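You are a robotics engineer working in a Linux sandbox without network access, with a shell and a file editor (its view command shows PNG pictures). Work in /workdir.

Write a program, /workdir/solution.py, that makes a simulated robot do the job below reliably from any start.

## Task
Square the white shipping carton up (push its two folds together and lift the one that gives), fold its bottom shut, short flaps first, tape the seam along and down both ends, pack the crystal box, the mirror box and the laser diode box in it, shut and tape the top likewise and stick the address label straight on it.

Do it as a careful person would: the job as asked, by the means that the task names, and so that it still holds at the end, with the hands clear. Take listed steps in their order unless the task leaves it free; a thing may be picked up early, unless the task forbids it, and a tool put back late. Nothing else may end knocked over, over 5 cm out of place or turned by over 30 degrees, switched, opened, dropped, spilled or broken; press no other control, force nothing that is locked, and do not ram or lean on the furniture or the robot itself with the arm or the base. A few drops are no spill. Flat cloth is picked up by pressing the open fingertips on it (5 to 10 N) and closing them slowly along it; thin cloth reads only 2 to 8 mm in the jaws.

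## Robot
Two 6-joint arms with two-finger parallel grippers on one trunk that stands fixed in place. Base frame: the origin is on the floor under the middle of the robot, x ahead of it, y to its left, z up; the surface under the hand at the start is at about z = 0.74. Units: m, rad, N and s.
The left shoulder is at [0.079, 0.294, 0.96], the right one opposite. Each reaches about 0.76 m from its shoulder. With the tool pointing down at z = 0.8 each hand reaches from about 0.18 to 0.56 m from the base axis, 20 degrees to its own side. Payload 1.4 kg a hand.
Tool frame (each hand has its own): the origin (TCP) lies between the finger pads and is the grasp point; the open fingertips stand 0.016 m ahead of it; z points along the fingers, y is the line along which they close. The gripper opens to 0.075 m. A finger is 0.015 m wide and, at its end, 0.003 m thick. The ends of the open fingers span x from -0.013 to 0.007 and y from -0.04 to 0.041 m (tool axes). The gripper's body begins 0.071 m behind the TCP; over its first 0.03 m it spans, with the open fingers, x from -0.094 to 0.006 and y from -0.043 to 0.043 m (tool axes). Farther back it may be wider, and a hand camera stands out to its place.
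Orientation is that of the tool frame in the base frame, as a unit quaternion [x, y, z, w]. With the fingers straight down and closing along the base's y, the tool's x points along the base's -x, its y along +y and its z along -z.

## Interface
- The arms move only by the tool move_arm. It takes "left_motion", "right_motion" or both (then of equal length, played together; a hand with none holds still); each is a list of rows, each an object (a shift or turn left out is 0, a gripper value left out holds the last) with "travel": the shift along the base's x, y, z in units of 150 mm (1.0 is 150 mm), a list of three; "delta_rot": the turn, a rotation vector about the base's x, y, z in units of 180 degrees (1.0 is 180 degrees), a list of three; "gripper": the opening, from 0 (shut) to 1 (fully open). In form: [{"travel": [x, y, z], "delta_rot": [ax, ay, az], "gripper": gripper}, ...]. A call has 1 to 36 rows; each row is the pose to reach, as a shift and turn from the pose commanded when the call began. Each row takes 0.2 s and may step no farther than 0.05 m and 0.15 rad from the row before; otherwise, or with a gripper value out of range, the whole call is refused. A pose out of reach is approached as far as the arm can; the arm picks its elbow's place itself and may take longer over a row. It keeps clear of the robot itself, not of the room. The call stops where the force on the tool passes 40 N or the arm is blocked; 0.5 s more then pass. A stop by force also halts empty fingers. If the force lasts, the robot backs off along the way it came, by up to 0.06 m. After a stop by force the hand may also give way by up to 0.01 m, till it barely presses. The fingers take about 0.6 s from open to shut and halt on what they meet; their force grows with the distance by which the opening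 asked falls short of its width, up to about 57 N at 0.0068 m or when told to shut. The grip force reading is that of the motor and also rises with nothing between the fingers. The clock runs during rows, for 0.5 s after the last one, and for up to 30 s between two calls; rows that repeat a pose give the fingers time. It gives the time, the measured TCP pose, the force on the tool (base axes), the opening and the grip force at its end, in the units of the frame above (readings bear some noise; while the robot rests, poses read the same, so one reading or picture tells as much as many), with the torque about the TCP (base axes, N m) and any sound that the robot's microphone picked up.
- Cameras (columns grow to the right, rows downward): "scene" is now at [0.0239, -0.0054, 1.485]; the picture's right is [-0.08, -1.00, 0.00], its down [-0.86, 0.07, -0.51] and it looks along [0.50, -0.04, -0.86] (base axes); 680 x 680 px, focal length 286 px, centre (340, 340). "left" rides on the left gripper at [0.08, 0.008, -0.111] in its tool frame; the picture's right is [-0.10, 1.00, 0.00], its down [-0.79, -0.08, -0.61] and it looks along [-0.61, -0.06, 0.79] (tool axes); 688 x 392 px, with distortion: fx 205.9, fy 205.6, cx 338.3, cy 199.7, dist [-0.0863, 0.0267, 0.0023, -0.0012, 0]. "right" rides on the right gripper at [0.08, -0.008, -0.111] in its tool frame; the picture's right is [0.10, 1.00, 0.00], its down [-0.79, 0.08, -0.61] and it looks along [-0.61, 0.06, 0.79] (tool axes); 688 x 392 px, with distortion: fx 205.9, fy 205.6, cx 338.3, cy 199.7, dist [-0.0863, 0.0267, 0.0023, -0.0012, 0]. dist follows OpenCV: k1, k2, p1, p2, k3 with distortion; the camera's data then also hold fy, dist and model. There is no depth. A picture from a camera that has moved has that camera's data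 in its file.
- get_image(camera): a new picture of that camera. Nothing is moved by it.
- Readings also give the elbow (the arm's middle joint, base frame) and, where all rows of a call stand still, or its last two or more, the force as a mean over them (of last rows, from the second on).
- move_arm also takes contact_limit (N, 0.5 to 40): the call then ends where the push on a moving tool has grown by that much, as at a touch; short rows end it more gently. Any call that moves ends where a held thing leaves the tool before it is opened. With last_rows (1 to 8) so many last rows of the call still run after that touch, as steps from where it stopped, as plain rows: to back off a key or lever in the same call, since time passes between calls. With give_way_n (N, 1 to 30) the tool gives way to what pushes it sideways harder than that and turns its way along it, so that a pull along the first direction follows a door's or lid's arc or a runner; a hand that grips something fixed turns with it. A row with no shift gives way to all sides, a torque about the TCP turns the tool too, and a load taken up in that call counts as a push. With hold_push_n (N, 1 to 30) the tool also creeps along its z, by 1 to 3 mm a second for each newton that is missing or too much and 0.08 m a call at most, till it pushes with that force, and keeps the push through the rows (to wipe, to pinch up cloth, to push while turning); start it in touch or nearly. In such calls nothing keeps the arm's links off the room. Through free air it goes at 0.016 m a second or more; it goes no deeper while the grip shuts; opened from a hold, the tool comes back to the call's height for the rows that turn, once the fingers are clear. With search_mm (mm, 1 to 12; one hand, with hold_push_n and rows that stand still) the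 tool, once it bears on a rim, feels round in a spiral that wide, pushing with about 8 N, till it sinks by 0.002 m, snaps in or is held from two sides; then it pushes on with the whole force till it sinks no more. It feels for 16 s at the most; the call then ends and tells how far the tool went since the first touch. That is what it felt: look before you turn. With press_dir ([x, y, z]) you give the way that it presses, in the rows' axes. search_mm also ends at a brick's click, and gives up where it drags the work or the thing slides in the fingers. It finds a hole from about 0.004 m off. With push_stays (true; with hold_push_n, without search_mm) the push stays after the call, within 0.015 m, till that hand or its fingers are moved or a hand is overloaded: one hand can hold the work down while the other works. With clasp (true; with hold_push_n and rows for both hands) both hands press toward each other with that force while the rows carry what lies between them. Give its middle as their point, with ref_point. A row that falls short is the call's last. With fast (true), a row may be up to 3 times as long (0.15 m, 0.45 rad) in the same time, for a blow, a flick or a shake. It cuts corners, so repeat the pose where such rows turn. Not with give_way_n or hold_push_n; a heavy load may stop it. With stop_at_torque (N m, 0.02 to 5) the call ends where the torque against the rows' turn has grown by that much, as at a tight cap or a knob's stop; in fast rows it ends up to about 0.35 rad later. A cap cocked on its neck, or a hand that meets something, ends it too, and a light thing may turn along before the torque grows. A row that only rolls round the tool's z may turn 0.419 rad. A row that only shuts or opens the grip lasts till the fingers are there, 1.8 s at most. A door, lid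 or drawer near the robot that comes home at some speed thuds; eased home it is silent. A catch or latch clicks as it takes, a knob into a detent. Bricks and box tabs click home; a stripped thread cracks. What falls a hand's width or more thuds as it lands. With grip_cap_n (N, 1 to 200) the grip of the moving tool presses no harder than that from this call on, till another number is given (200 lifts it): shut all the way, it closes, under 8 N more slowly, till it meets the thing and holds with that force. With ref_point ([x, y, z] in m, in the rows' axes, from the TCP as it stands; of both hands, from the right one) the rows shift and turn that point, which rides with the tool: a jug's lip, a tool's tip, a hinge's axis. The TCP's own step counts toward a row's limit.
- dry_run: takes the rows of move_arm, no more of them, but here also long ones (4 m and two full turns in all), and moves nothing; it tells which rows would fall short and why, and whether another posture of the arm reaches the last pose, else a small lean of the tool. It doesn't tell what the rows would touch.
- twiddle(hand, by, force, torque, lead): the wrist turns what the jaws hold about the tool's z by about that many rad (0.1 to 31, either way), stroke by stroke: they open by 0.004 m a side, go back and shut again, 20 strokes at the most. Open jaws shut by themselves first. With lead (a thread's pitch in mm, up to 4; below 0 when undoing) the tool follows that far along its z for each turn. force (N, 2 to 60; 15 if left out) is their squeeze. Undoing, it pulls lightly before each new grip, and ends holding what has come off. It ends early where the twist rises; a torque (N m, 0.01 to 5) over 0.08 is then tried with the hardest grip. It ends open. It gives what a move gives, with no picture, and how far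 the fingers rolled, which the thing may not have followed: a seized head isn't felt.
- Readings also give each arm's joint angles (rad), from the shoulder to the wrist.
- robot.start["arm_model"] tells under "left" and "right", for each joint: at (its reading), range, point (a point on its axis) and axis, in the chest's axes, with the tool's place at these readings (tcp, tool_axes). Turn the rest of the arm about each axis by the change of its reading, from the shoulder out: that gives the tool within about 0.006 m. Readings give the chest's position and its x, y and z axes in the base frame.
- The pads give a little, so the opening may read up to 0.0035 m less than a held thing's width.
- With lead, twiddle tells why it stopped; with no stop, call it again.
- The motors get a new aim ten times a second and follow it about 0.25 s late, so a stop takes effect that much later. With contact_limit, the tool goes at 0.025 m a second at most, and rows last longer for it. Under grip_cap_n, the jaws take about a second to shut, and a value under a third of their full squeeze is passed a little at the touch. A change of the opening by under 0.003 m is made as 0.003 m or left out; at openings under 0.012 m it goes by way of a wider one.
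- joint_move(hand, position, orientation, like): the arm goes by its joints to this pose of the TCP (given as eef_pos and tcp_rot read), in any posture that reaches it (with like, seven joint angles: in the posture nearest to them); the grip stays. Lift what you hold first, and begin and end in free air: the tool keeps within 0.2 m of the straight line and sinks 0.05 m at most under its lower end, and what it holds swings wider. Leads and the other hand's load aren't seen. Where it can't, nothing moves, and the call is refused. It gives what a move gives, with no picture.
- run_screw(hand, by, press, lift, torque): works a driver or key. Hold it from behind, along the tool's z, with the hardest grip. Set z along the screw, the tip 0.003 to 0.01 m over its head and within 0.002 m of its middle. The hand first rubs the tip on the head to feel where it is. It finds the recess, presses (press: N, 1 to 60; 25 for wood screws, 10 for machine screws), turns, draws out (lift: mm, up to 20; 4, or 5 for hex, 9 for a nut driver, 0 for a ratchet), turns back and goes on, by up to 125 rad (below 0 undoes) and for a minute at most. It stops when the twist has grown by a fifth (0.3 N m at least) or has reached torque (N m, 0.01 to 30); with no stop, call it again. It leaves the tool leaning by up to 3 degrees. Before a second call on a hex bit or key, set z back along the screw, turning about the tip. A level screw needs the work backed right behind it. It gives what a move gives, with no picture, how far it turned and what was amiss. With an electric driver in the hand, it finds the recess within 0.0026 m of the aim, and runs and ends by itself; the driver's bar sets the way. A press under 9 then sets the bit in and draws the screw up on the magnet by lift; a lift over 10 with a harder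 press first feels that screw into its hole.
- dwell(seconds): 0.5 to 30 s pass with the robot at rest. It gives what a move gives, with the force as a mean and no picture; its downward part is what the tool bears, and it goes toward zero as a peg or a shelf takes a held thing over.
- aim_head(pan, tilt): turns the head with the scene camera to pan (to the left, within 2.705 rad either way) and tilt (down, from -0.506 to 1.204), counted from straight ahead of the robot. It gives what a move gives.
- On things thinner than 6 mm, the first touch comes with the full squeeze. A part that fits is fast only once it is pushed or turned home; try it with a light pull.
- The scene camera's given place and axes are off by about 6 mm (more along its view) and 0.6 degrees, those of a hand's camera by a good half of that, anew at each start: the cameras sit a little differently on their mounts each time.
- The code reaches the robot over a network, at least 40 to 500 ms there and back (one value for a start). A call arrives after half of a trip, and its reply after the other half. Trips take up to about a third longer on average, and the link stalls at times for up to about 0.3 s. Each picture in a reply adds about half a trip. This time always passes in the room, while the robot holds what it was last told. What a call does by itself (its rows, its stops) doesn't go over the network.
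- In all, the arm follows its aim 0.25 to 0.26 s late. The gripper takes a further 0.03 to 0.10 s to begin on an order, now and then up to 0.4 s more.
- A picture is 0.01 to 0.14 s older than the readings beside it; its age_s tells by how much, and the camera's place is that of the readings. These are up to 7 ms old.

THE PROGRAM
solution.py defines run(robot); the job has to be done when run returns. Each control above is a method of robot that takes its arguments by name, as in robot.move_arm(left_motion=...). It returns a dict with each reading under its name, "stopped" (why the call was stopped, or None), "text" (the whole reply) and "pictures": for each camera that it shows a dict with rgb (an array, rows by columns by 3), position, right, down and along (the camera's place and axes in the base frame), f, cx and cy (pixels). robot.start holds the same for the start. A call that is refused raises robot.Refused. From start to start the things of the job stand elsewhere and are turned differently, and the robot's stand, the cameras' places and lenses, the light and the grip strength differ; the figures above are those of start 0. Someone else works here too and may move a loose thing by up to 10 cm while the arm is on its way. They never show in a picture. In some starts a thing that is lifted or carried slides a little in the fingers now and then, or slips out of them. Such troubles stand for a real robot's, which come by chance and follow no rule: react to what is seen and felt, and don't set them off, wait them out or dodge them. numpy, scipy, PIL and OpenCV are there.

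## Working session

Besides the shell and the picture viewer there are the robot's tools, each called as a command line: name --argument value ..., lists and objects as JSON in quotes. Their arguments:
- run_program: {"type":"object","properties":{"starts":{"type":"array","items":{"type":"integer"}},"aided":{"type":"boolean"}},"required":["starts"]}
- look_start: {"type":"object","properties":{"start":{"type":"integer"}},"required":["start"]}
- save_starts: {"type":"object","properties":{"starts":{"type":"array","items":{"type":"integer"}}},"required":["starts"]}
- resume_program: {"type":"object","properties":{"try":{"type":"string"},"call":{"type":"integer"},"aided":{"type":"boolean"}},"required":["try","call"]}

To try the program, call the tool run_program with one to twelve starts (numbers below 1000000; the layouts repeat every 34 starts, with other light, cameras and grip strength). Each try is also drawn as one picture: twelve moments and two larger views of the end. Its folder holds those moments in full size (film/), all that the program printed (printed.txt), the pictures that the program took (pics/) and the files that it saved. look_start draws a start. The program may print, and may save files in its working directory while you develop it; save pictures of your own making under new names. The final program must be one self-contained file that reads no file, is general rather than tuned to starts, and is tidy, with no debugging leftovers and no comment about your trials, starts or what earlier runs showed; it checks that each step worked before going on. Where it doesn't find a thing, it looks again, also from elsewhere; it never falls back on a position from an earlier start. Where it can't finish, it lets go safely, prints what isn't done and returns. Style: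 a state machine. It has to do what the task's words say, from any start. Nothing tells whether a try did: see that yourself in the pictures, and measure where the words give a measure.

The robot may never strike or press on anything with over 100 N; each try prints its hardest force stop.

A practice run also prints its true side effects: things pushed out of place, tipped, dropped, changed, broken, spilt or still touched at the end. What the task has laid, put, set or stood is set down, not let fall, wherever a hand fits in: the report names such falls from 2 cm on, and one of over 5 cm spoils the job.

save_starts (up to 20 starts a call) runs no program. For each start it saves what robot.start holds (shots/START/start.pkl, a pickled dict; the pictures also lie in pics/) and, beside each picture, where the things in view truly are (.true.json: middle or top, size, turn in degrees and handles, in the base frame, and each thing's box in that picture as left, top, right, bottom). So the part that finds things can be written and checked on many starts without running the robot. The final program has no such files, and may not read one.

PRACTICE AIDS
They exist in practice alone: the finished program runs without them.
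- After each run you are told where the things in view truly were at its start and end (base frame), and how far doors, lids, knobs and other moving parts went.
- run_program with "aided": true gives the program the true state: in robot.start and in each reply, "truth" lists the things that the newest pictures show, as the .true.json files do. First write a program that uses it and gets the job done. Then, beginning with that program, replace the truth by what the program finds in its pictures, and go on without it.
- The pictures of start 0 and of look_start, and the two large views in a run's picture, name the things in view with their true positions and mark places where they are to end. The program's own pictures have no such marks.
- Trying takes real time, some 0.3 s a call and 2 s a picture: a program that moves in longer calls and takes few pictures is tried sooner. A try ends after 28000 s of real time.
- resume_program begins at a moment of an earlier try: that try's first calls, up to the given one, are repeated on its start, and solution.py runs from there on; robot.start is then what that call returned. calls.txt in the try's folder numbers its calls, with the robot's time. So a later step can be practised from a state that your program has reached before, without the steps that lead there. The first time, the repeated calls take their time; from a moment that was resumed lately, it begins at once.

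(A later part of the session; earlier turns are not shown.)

View /workdir/pics/sheet0.png

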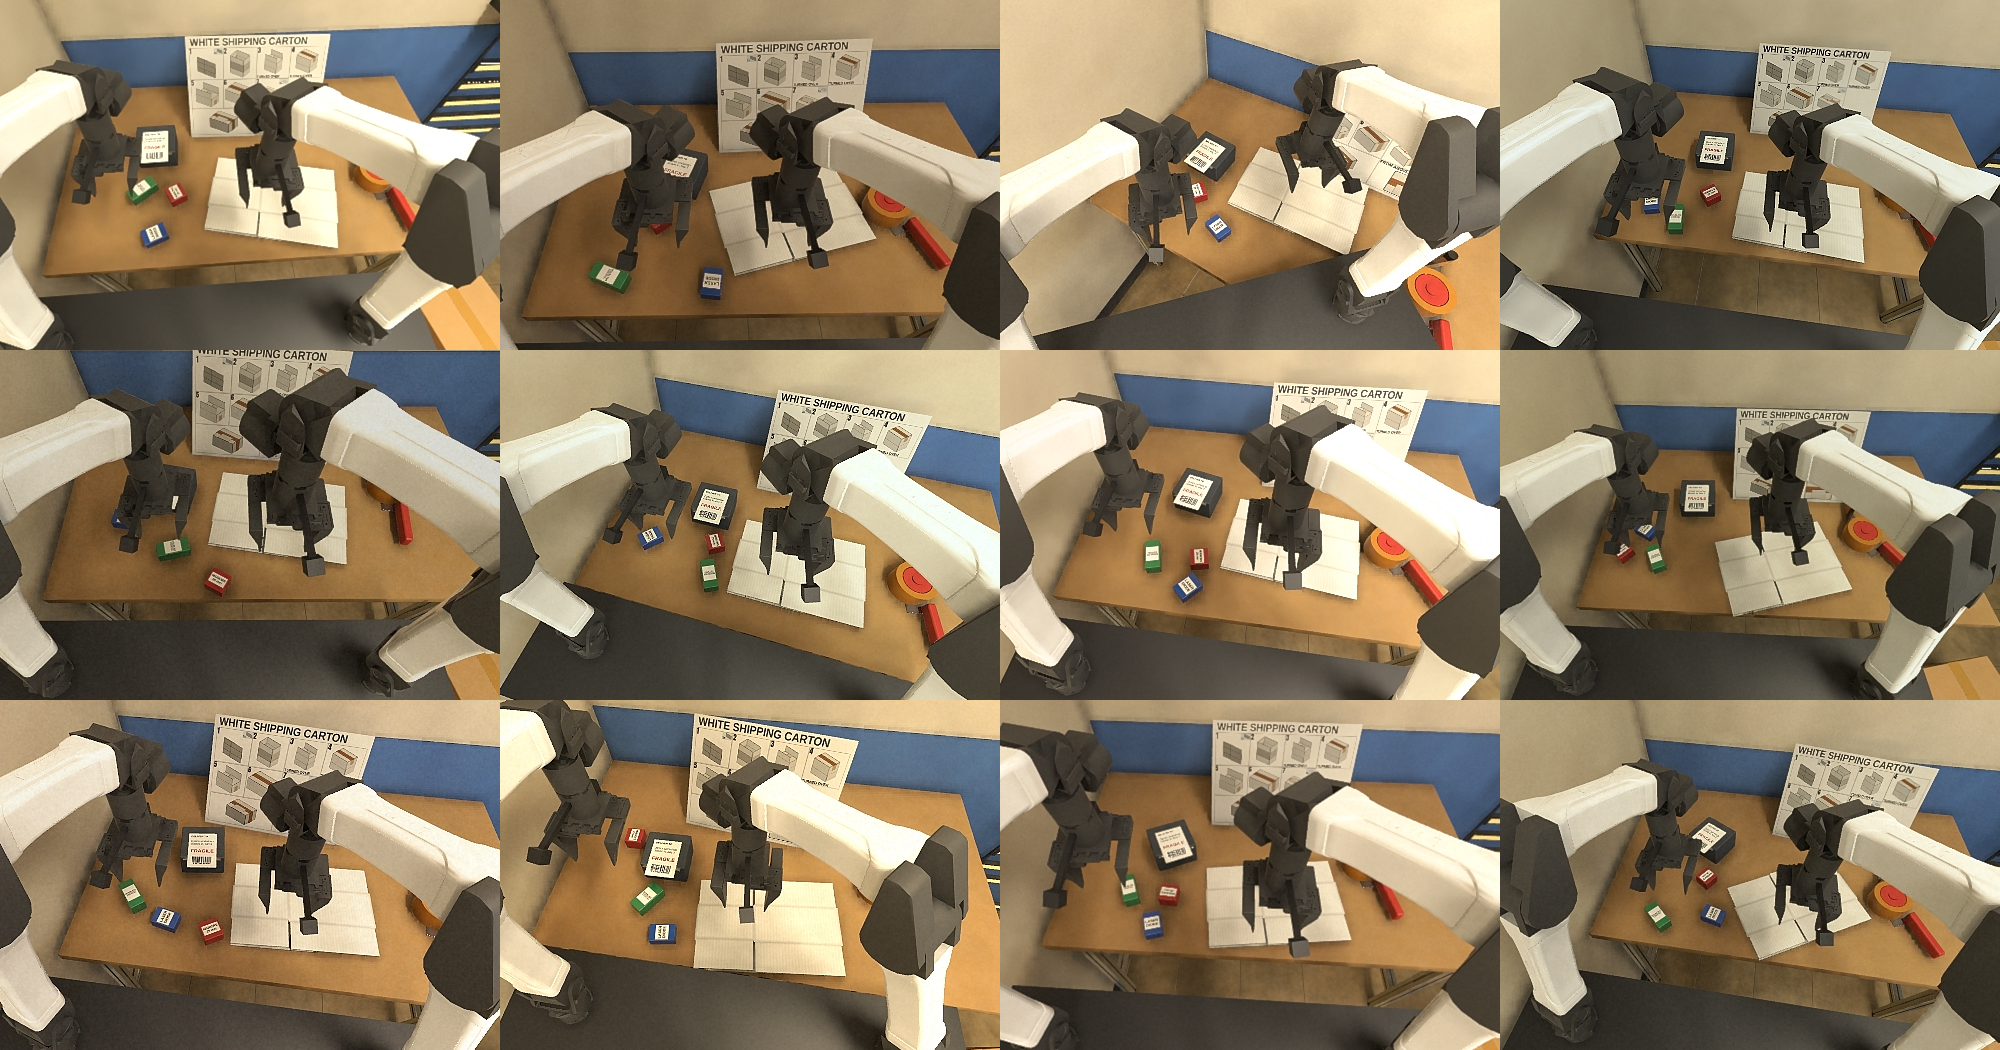

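View /workdir/pics/sheet1.png

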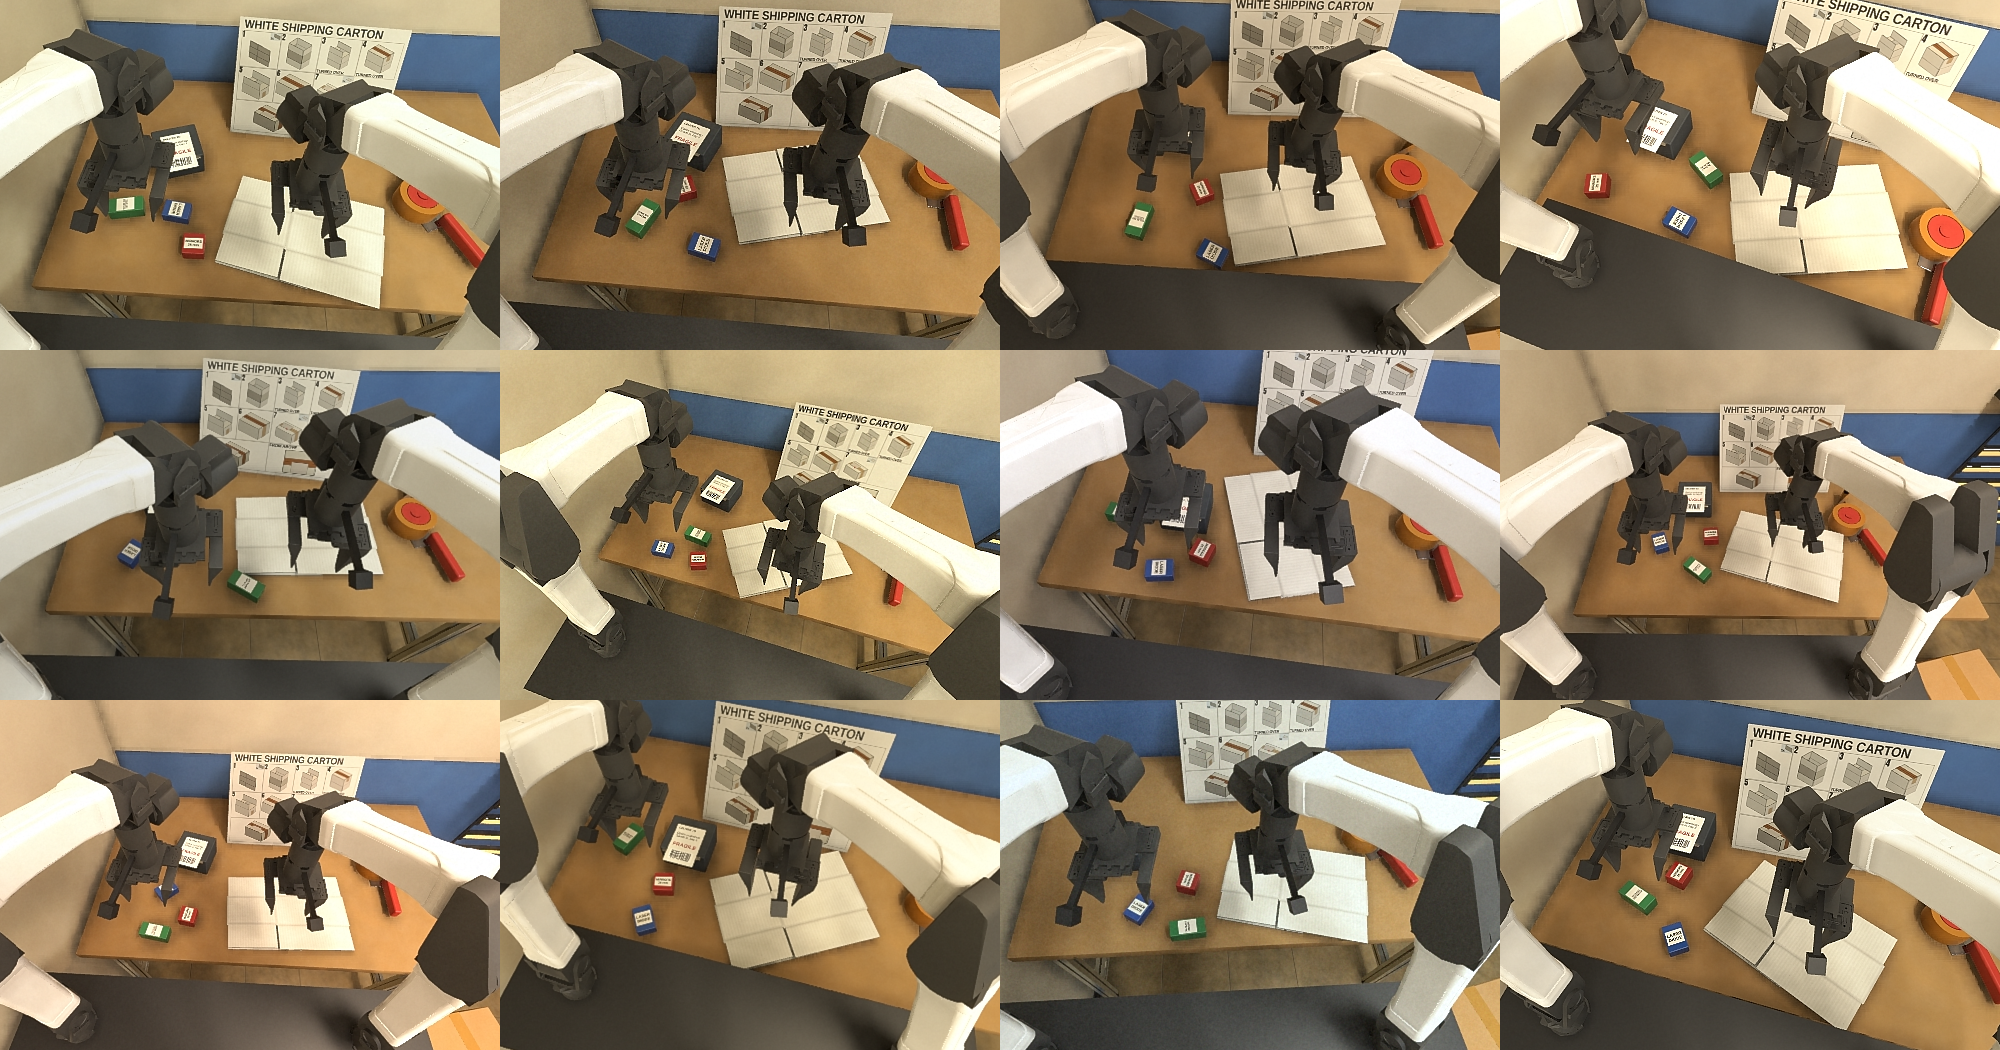

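View /workdir/pics/sheet2.png

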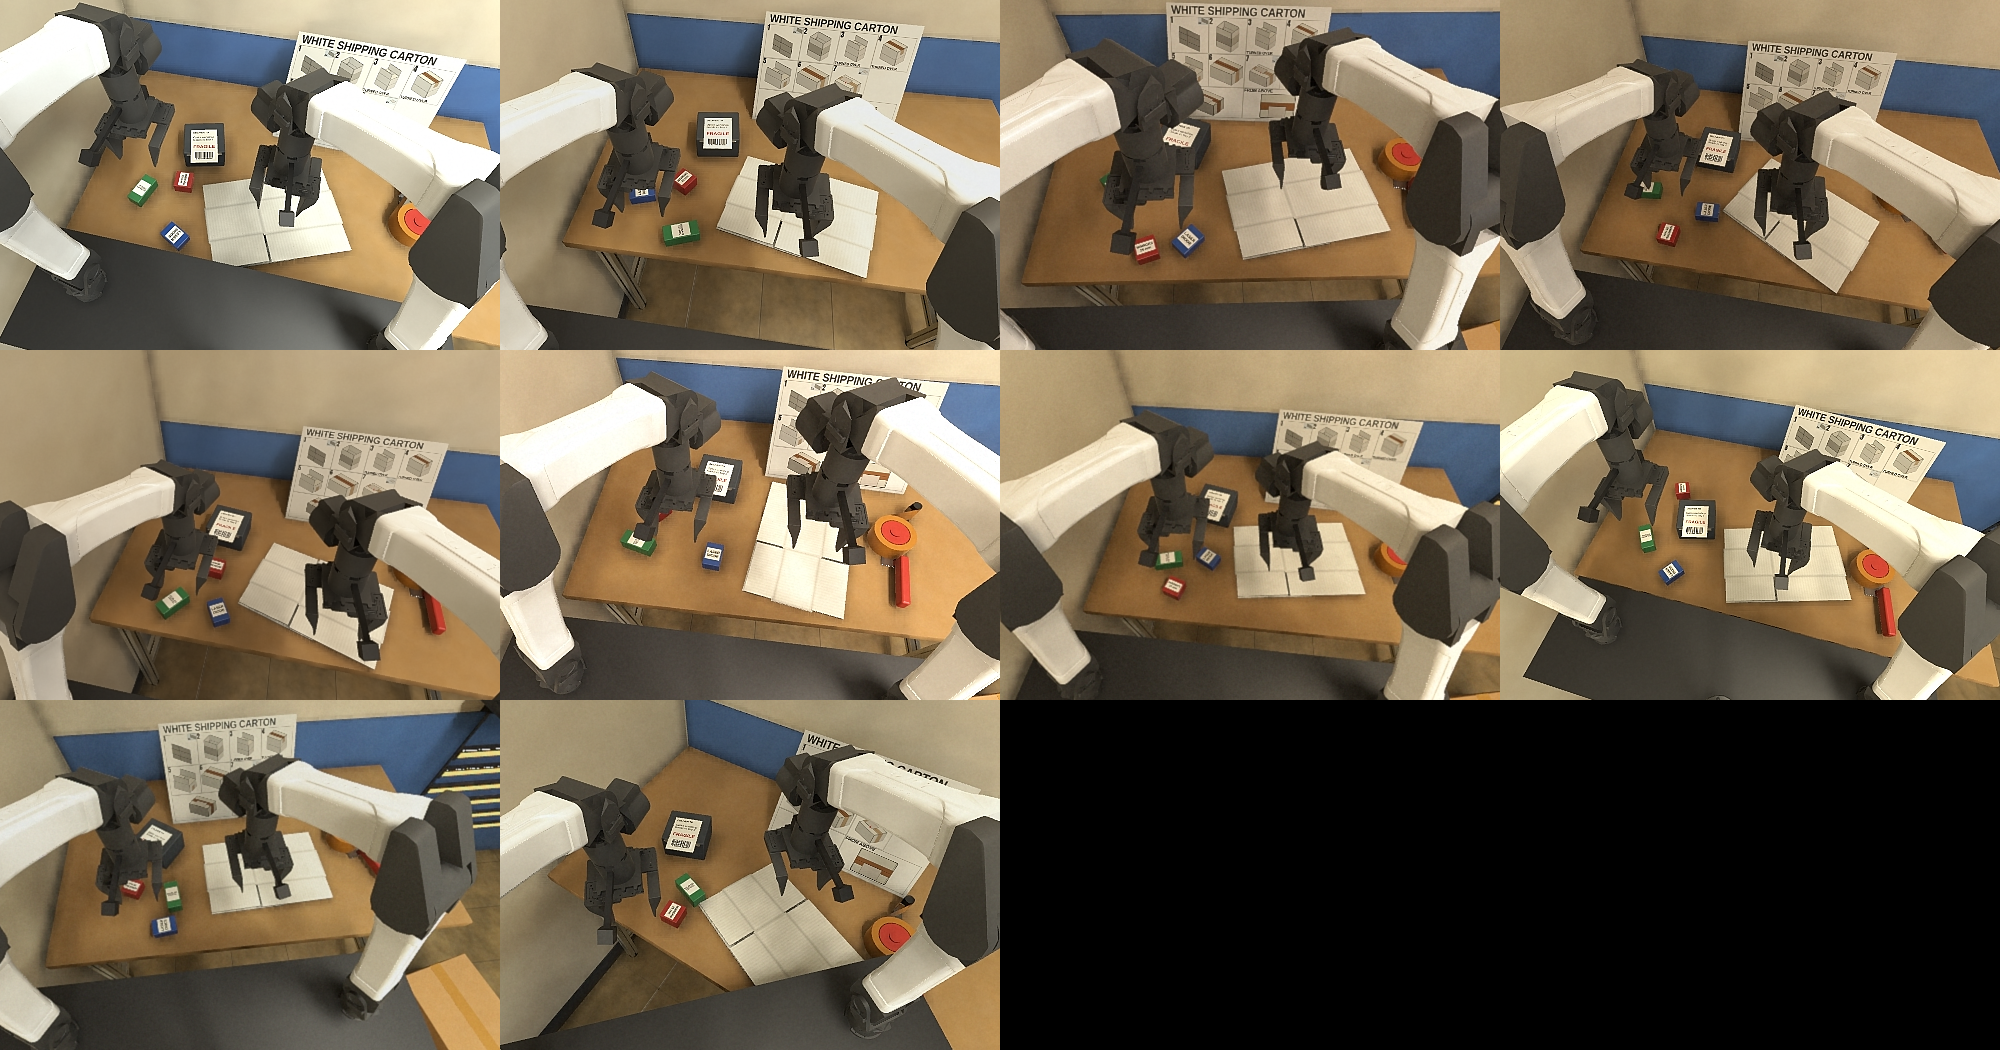

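```bash
cd /workdir; mkdir -p dev; cat > solution.py <<'E'
import numpy as np, json, os
from scipy.spatial.transform import Rotation as Rot, Slerp
from PIL import Image
def run(robot):
    print(os.getcwd(), os.listdir('.'))
    print([a for a in dir(robot) if not a.startswith('_')])
    s=robot.start
    cmd={h:[np.array(s[h+'_eef_pos']),Rot.from_quat(s[h+'_tcp_rot'])] for h in('left','right')}
    def go(h,p,R):
        p0,R0=cmd[h]; p=np.array(p); rv=(R*R0.inv()).as_rotvec()
        n=int(max(np.linalg.norm(p-p0)/0.04,np.linalg.norm(rv)/0.12))+1
        rows=[{'travel':list((p-p0)*(i+1)/n/0.15),'delta_rot':list(rv*(i+1)/n/np.pi)} for i in range(n)]
        r=robot.move_arm(**{h+'_motion':rows}); cmd[h]=[p,R]
        print({k:v for k,v in r.items() if k not in('pictures','text','truth')}.keys(), list(r.get('pictures',{})))
        print(r['text'],'\n')
        return r
    D=Rot.from_quat([0,1,0,0])
    def ori(yaw,pitch): return Rot.from_euler('z',yaw,degrees=True)*Rot.from_euler('y',-pitch,degrees=True)*D
    go('left',[0.25,0.42,1.05],ori(0,0))
    go('right',[0.25,-0.45,1.05],ori(0,0))
    r=robot.get_image(camera='scene'); print(r.keys()); print(r['text']); print(r['truth'])
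    go('right',[0.40,-0.45,0.88],ori(0,-15))
    r=robot.get_image(camera='right'); print(r['truth'])
    go('right',[0.5,-0.2,1.0],ori(0,30))
    go('right',[0.66,-0.16,0.95],ori(0,45))
    r=robot.get_image(camera='right')
    go('right',[0.66,-0.26,0.95],ori(0,45))
    r=robot.get_image(camera='right')
    go('right',[0.66,-0.26,0.88],ori(0,45))
    r=robot.get_image(camera='right')
    go('right',[0.5,-0.2,1.0],ori(0,30))
    go('left',[0.50,0.11,0.87],ori(0,0))
    r=robot.get_image(camera='left')
    go('left',[0.50,0.11,0.83],ori(0,45))
    r=robot.get_image(camera='left')
E
```

```text
(no output)
```

run_program --starts '[1]' --aided true

```text
start 1: the program ran to its end; ended at 23 s after 17 calls; force stops 0; side effects: none; picture: runs/004_start1/film.png
truly, at the start (base frame, m): white shipping carton middle [0.477, -0.109, 0.742], turned -76.0 degrees; crystal box middle [0.322, 0.25, 0.757], turned 158.0 degrees; white shipping carton inside top [0.434, -0.12, 0.818], turned -76.0 degrees; mirror box middle [0.473, 0.154, 0.757], turned 129.0 degrees; laser diode box middle [0.307, 0.017, 0.755], turned 83.0 degrees; address label middle [0.586, 0.11, 0.815], turned -108.0 degrees; white shipping carton left bottom flap middle [0.386, -0.096, 0.748], turned to 0.0 degrees (shut 90.0, open 0.0); white shipping carton front bottom flap middle [0.391, -0.131, 0.742], turned to 0.0 degrees (shut 90.0, open 0.0); white shipping carton left wall middle [0.468, -0.075, 0.748], turned to 2.0 degrees (shut 90.0, open 0.0); white shipping carton back bottom flap middle [0.427, -0.276, 0.751], turned to 0.0 degrees (shut 90.0, open 0.0); white shipping carton back wall middle [0.513, -0.254, 0.751], turned to 178.0 degrees (shut 90.0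, open 0.0); white shipping carton left top flap middle [0.551, -0.054, 0.748], turned to 0.0 degrees (shut 90.0, open 0.0); white shipping carton front top flap middle [0.563, -0.087, 0.742], turned to 0.0 degrees (shut 90.0, open 0.0); label feeder middle [0.61, 0.102, 0.777], turned -108.0 degrees; white shipping carton back top flap middle [0.599, -0.233, 0.751], turned to 0.0 degrees (shut 90.0, open 0.0); red tape gun middle [0.472, -0.453, 0.769], turned 19.0 degrees
truly, at the end (base frame, m): white shipping carton middle [0.477, -0.109, 0.742], turned -76.0 degrees; crystal box middle [0.322, 0.25, 0.757], turned 158.0 degrees; white shipping carton inside top [0.434, -0.12, 0.818], turned -76.0 degrees; mirror box middle [0.473, 0.154, 0.757], turned 129.0 degrees; laser diode box middle [0.307, 0.017, 0.755], turned 83.0 degrees; address label middle [0.586, 0.11, 0.815], turned -108.0 degrees; label feeder middle [0.61, 0.102, 0.777], turned -108.0 degrees; white shipping carton left top flap middle [0.551, -0.054, 0.748], turned to 0.0 degrees (shut 90.0, open 0.0); white shipping carton left wall middle [0.468, -0.075, 0.748], turned to 2.0 degrees (shut 90.0, open 0.0); white shipping carton front top flap middle [0.563, -0.087, 0.742], turned to 0.0 degrees (shut 90.0, open 0.0); white shipping carton left bottom flap middle [0.386, -0.096, 0.748], turned to 0.0 degrees (shut 90.0, open 0.0); white shipping carton back wall middle [0.513, -0.254, 0.751], turned to 178.0 degrees (shut 90.0, open 0.0); white shipping carton back top flap middle [0.599, -0.233, 0.751], turned to 0.0 degrees (shut 90.0, open 0.0); white shipping carton front bottom flap middle [0.391, -0.131, 0.742], turned to 0.0 degrees (shut 90.0, open 0.0); white shipping carton back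 bottom flap middle [0.427, -0.276, 0.751], turned to 0.0 degrees (shut 90.0, open 0.0); leaflet middle [0.819, -0.21, 0.873], turned -88.0 degrees
truly, parts that move: white shipping carton left bottom flap turns from 90 (shut) to 0 (open) degrees: 0 at the start, 0 to 0 on the way, 0 at the end; white shipping carton front bottom flap turns from 90 (shut) to 0 (open) degrees: 0 at the start, 0 to 0 on the way, 0 at the end; white shipping carton left wall turns from 90 (shut) to 0 (open) degrees: 2 at the start, 2 to 2 on the way, 2 at the end; white shipping carton back bottom flap turns from 90 (shut) to 0 (open) degrees: 0 at the start, 0 to 0 on the way, 0 at the end; white shipping carton back wall turns from 90 (shut) to 0 (open) degrees: 178 at the start, 178 to 178 on the way, 178 at the end; white shipping carton left top flap turns from 90 (shut) to 0 (open) degrees: 0 at the start, 0 to 0 on the way, 0 at the end; white shipping carton front top flap turns from 90 (shut) to 0 (open) degrees: 0 at the start, 0 to 0 on the way, 0 at the end; white shipping carton back top flap turns from 90 (shut) to 0 (open) degrees: 0 at the start, 0 to 0 on the way, 0 at the end
and out of reach, approached as far as the arm can', 'right_eef_pos', 'right_tcp_rot', 'right_wrist_force', 'right_moment', 'right_finger_gap', 'right_grip_force', 'right_joint angles', 'right_elbow', "left joints allow a turn about the tool's z of", 'chest position', 'chest axes', 'head pan, tilt']) []
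time_s: 20.0
left_eef_pos: [0.4862, 0.0965, 0.8711]
left_tcp_rot: [0.0, 1.0, -0.003, -0.001]
left_wrist_force: [6.0, -2.8, -0.2]
left_moment: [0.01, 0.04, 0.01]
left_finger_gap: 0.075
left_grip_force: 0.0
left_joint angles: [0.407, 1.201, 0.0, 0.389, 1.552, 1.566, 0.407]
left_elbow: [0.304, 0.1949, 1.0559]
left hand out of reach, approached as far as the arm can: row 11 (row 11: joint 4 at its end (1 is at the shoulder); short by 0.039 m and 0.0 rad)
right_eef_pos: [0.5091, -0.1478, 0.9766]
right_tcp_rot: [0.0, 0.967, 0.0, 0.256]
right_wrist_force: [-1.4, -1.2, -2.3]
right_moment: [0.03, -0.04, 0.01]
right_finger_gap: 0.075
right_grip_force: 0.0
right_joint angles: [0.36, 0.497, 0.0, 1.248, 0.904, 1.745, 0.316]
right_elbow: [0.1969, -0.2491, 1.1921]
left joints allow a turn about the tool's z of: [0.175, -1.571]
chest position: [0.0001, -0.0, 0.9601]
chest axes: [[1.0, 0.0, 0.0], [0.0, 1.0, 0.0], [0.0, 0.0, 1.0]]
head pan, tilt: [-0.012, 0.942] 

dict_keys(['stopped', 'time_s', 'left_eef_pos', 'left_tcp_rot', 'left_wrist_force', 'left_moment', 'left_finger_gap', 'left_grip_force', 'left_joint angles', 'left_elbow', 'right_eef_pos', 'right_tcp_rot', 'right_wrist_force', 'right_moment', 'right_finger_gap', 'right_grip_force', 'right_joint angles', 'right_elbow', "left joints allow a turn about the tool's z of", 'chest position', 'chest axes', 'head pan, tilt']) []
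time_s: 22.5
left_eef_pos: [0.4876, 0.096, 0.8281]
left_tcp_rot: [-0.004, 0.924, -0.002, 0.382]
left_wrist_force: [0.7, 0.5, 0.1]
left_moment: [-0.01, 0.08, 0.01]
left_finger_gap: 0.075
left_grip_force: 0.0
left_joint angles: [0.538, 0.518, 0.0, 1.96, -0.047, 1.939, 0.407]
left_elbow: [0.19, 0.223, 1.189]
right_eef_pos: [0.5092, -0.1477, 0.9766]
right_tcp_rot: [0.0, 0.967, 0.0, 0.256]
right_wrist_force: [0.2, 0.4, -0.4]
right_moment: [0.02, -0.03, -0.01]
right_finger_gap: 0.075
right_grip_force: 0.0
right_joint angles: [0.36, 0.497, 0.0, 1.248, 0.904, 1.747, 0.316]
right_elbow: [0.197, -0.2482, 1.192]
left joints allow a turn about the tool's z of: [2.443, -1.571]
chest position: [0.0001, -0.0, 0.9601]
chest axes: [[1.0, 0.0, 0.0], [0.0, 1.0, 0.0], [0.0, 0.0, 1.0]]
head pan, tilt: [-0.012, 0.942]
```

```bash
cd /workdir/runs/004_start1; ls -R . | head -60; cat calls.txt | cut -c1-200; head -c 5000 printed.txt; grep -n "tape gun" printed.txt | sed 's/.*\(.name.: .red tape gun[^}]*}\).*/\1/'; grep -n "out of reach" printed.txt | grep -v dict_keys | cut -c1-250
```

```text
.:
calls.txt
film
film.png
pics
printed.txt
solution.py

./film:
00_0s.png
01_0s.png
02_5s.png
03_5s.png
04_11s.png
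05_11s.png
06_17s.png
07_17s.png
08_22s.png
09_22s.png
10_23s.png
11_23s.png

./pics:
000_left.json
000_left.png
000_right.json
000_right.png
000_scene.json
000_scene.png
003_scene.json
003_scene.png
005_right.json
005_right.png
009_right.json
009_right.png
011_right.json
011_right.png
013_right.json
013_right.png
017_left.json
017_left.png
020_left.json
020_left.png
1 2.2 s move_arm
2 4.6 s move_arm
3 4.8 s get_image
4 7.0 s move_arm
5 7.2 s get_image
6 9.6 s move_arm
7 11.5 s move_arm
8 11.7 s get_image
9 13.2 s move_arm
10 13.4 s get_image
11 14.6 s move_arm
12 14.9 s get_image
13 16.9 s move_arm
14 20.0 s move_arm
15 20.2 s get_image
16 22.5 s move_arm
17 22.7 s get_image
/workdir/runs/004_start1 ['.link', 'solution.py', 'printed.txt', 'pics']
['Refused', 'start']
dict_keys(['stopped', 'time_s', 'left_eef_pos', 'left_tcp_rot', 'left_wrist_force', 'left_moment', 'left_finger_gap', 'left_grip_force', 'left_joint angles', 'left_elbow', 'left hand out of reach, approached as far as the arm can', 'right_eef_pos', 'right_tcp_rot', 'right_wrist_force', 'right_moment', 'right_finger_gap', 'right_grip_force', 'right_joint angles', 'right_elbow', "left joints allow a turn about the tool's z of", 'chest position', 'chest axes', 'head pan, tilt']) []
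time_s: 2.2
left_eef_pos: [0.2578, 0.3787, 1.0329]
left_tcp_rot: [-0.001, 1.0, 0.006, -0.001]
left_wrist_force: [1.0, -0.2, 0.8]
left_moment: [0.03, -0.01, 0.03]
left_finger_gap: 0.075
left_grip_force: 0.0
left_joint angles: [-0.307, -0.051, 0.0, 1.665, 1.525, 1.583, -0.305]
left_elbow: [0.0659, 0.302, 1.2241]
left hand out of reach, approached as far as the arm can: row 8 (row 8: joint 4 at its end (1 is at the shoulder); short by 0.009 m and 0.0 rad)
right_eef_pos: [0.3084, -0.1254, 0.9546]
right_tcp_rot: [-0.001, 1.0, 0.002, -0.002]
right_wrist_force: [-0.2, -0.4, -0.7]
right_moment: [-0.02, -0.01, -0.04]
right_finger_gap: 0.075
right_grip_force: 0.1
right_joint angles: [0.536, 0.267, 0.0, 1.621, 1.253, 1.566, 0.534]
right_elbow: [0.137, -0.2539, 1.2149]
left joints allow a turn about the tool's z of: [0.698, -1.571]
chest position: [0.0001, -0.0, 0.9601]
chest axes: [[1.0, 0.0, 0.0], [0.0, 1.0, 0.0], [0.0, 0.0, 1.0]]
head pan, tilt: [-0.012, 0.942] 

dict_keys(['stopped', 'time_s', 'left_eef_pos', 'left_tcp_rot', 'left_wrist_force', 'left_moment', 'left_finger_gap', 'left_grip_force', 'left_joint angles', 'left_elbow', 'right_eef_pos', 'right_tcp_rot', 'right_wrist_force', 'right_moment', 'right_finger_gap', 'right_grip_force', 'right_joint angles', 'right_elbow', 'right hand out of reach, approached as far as the arm can', "right joints allow a turn about the tool's z of", 'chest position', 'chest axes', 'head pan, tilt']) []
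time_s: 4.6
left_eef_pos: [0.258, 0.3783, 1.0329]
left_tcp_rot: [-0.001, 1.0, 0.006, -0.001]
left_wrist_force: [-0.4, -0.5, 0.1]
left_moment: [0.01, 0.0, 0.06]
left_finger_gap: 0.075
left_grip_force: 0.1
left_joint angles: [-0.305, -0.051, 0.0, 1.663, 1.525, 1.583, -0.304]
left_elbow: [0.0659, 0.302, 1.2241]
right_eef_pos: [0.2594, -0.3963, 1.0344]
right_tcp_rot: [0.002, 1.0, -0.002, 0.002]
right_wrist_force: [-1.2, 1.9, -3.0]
right_moment: [-0.03, -0.04, -0.04]
right_finger_gap: 0.075
right_grip_force: 0.0
right_joint angles: [-0.375, -0.024, 0.0, 1.632, 1.529, 1.574, -0.372]
right_elbow: [0.0732, -0.305, 1.2239]
right hand out of reach, approached as far as the arm can: row 8 (row 8: joint 4 at its end (1 is at the shoulder); short by 0.018 m and 0.0 rad)
right joints allow a turn about the tool's z of: [1.745, -0.873]
chest position: [0.0001, -0.0, 0.9601]
chest axes: [[1.0, 0.0, 0.0], [0.0, 1.0, 0.0], [0.0, 0.0, 1.0]]
head pan, tilt: [-0.012, 0.942] 

dict_keys(['stopped', 'text', 'taken', 'truth', 'pictures'])
taken
[{'name': 'white shipping carton', 'centre': [0.477, -0.109, 0.742], 'size': [0.22, 0.101, 0.004], 'yaw': -76.0, 'tilt': 0, 'foot_top_z': [0.74, 0.743]}, {'name': 'crystal box', 'centre': [0.322, 0.25, 0.757], 'size': [0.04, 0.085, 0.035], 'yaw': 158.0, 'tilt': 0, 'foot_top_z': [0.74, 0.775]}, {'name': 'white shipping carton inside', 'top': [0.434, -0.12, 0.818], 'size': [0.208, 0.138], 'yaw': -76.0}, {'name': 'mirror box', 'centre': [0.473, 0.154, 0.757], 'size': [0.05, 0.05, 0.035], 'yaw': 129.0, 'tilt': 0, 'foot_top_z': [0.74, 0.775]}, {'name': 'laser diode box', 'centre': [0.307, 0.017, 0.755], 'size': [0.045, 0.065, 0.03], 'yaw': 83.0, 'tilt': 0, 'foot_top_z': [0.74, 0.77]}, {'name': 'address label', 'centre': [0.586, 0.11, 0.815], 'size': [0.076, 0.114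, 0.0], 'yaw': -108.0, 'tilt': 0, 'foot_top_z': [0.814, 0.816]}, {'name': 'white shipping carton back bottom flap', 'centre': [0.427, -0.276, 0.751], 'handles': [[0.407, -0.318, 0.751]], 'moves': 'turns', 'axis': [0.24, -0.97, 0.0], 'pivot': [0.464, -0.267, 0.751], 'now': 0.0, 'shut_open': [90.0, 0.0]}, {'name': 'red tape gun', 'centre': [0.472, -0.453, 0.769], 'size': [0.307, 0.125, 0.058], 'yaw': 19.0, 'tilt': 0, 'foot_top_z': [0.74, 0.798], 'handles': [[0.389, -0.5, 0.769]]}, {'name': 'white shipping carton back wall', 'centre': [0.513, -0.254, 0.751], 'moves': 'turns', 'axis': [-0.97, -0.24, 0.0], 'pivot': [0.54, -0.361, 0.749], 'now': 178.0, 'shut_open': [90.0, 0.0]}, {'name': 'white shipping carton front bottom flap', 'centre': [0.391, -0.131, 0.742], 'handles': [[0.353, -0.103, 0.742]], 'moves': 'turns', 'axis': [-0.24, 0.97, 0.0], 'pivot': [0.428, -0.121, 0.742], 'now': 0.0, 'shut_open': [90.0, 0.0]}, {'name': 'white shipping carton left bottom flap', 'centre': [0.386, -0.096, 0.748], 'handles': [[0.363, -0.126, 0.749]], 'moves': 'turns', 'axis': [0.24, -0.97, 0.03], 'pivot': [0.423, -0.086, 0.748], 'now': 0.0, 'shut_open': [90.0, 0.0]}'name': 'red tape gun', 'centre': [0.472, -0.453, 0.769], 'size': [0.307, 0.125, 0.058], 'yaw': 19.0, 'tilt': 0, 'foot_top_z': [0.74, 0.798], 'handles': [[0.389, -0.5, 0.769]]}
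'name': 'red tape gun', 'centre': [0.472, -0.453, 0.769], 'size': [0.307, 0.125, 0.058], 'yaw': 19.0, 'tilt': 0, 'foot_top_z': [0.74, 0.798], 'handles': [[0.389, -0.5, 0.769]]}
13:left hand out of reach, approached as far as the arm can: row 8 (row 8: joint 4 at its end (1 is at the shoulder); short by 0.009 m and 0.0 rad)
45:right hand out of reach, approached as far as the arm can: row 8 (row 8: joint 4 at its end (1 is at the shoulder); short by 0.018 m and 0.0 rad)
203:left hand out of reach, approached as far as the arm can: row 11 (row 11: joint 4 at its end (1 is at the shoulder); short by 0.039 m and 0.0 rad)
```

View /workdir/runs/004_start1/film.png

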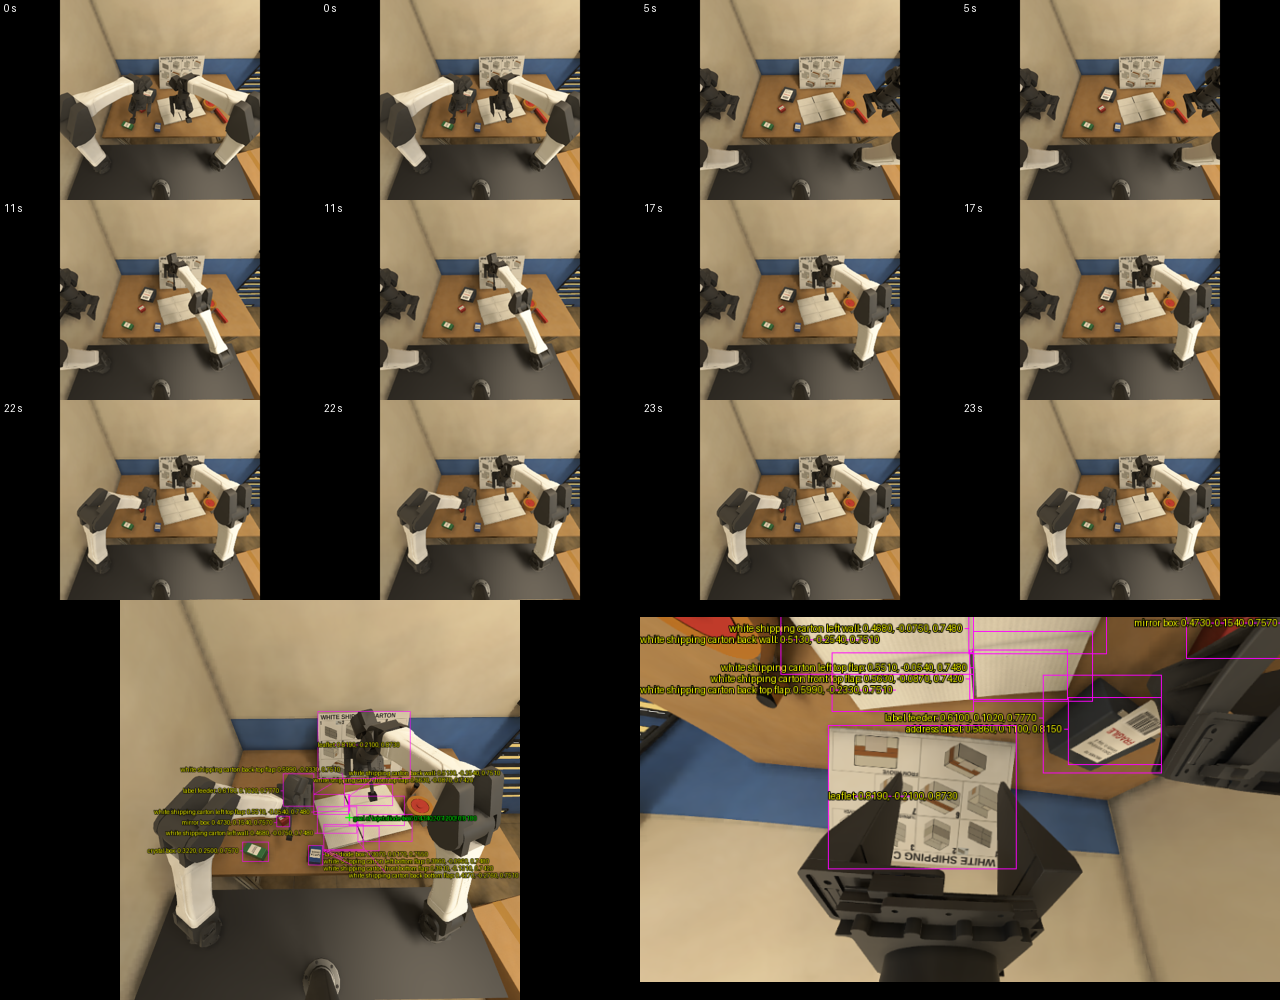

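```bash
cd /workdir/runs/004_start1/pics; python3 - <<'E'
from PIL import Image
fs=['005_right','009_right','011_right','013_right','017_left','020_left']
W=Image.new('RGB',(688*2,392*3))
for i,f in enumerate(fs): W.paste(Image.open(f+'.png').rotate(180),((i%2)*688,(i//2)*392))
W.save('/workdir/pics/a.png')
Image.open('003_scene.png').crop((180,170,620,480)).resize((1320,930),Image.LANCZOS).save('/workdir/pics/b.png')
E
```

```text
(no output)
```

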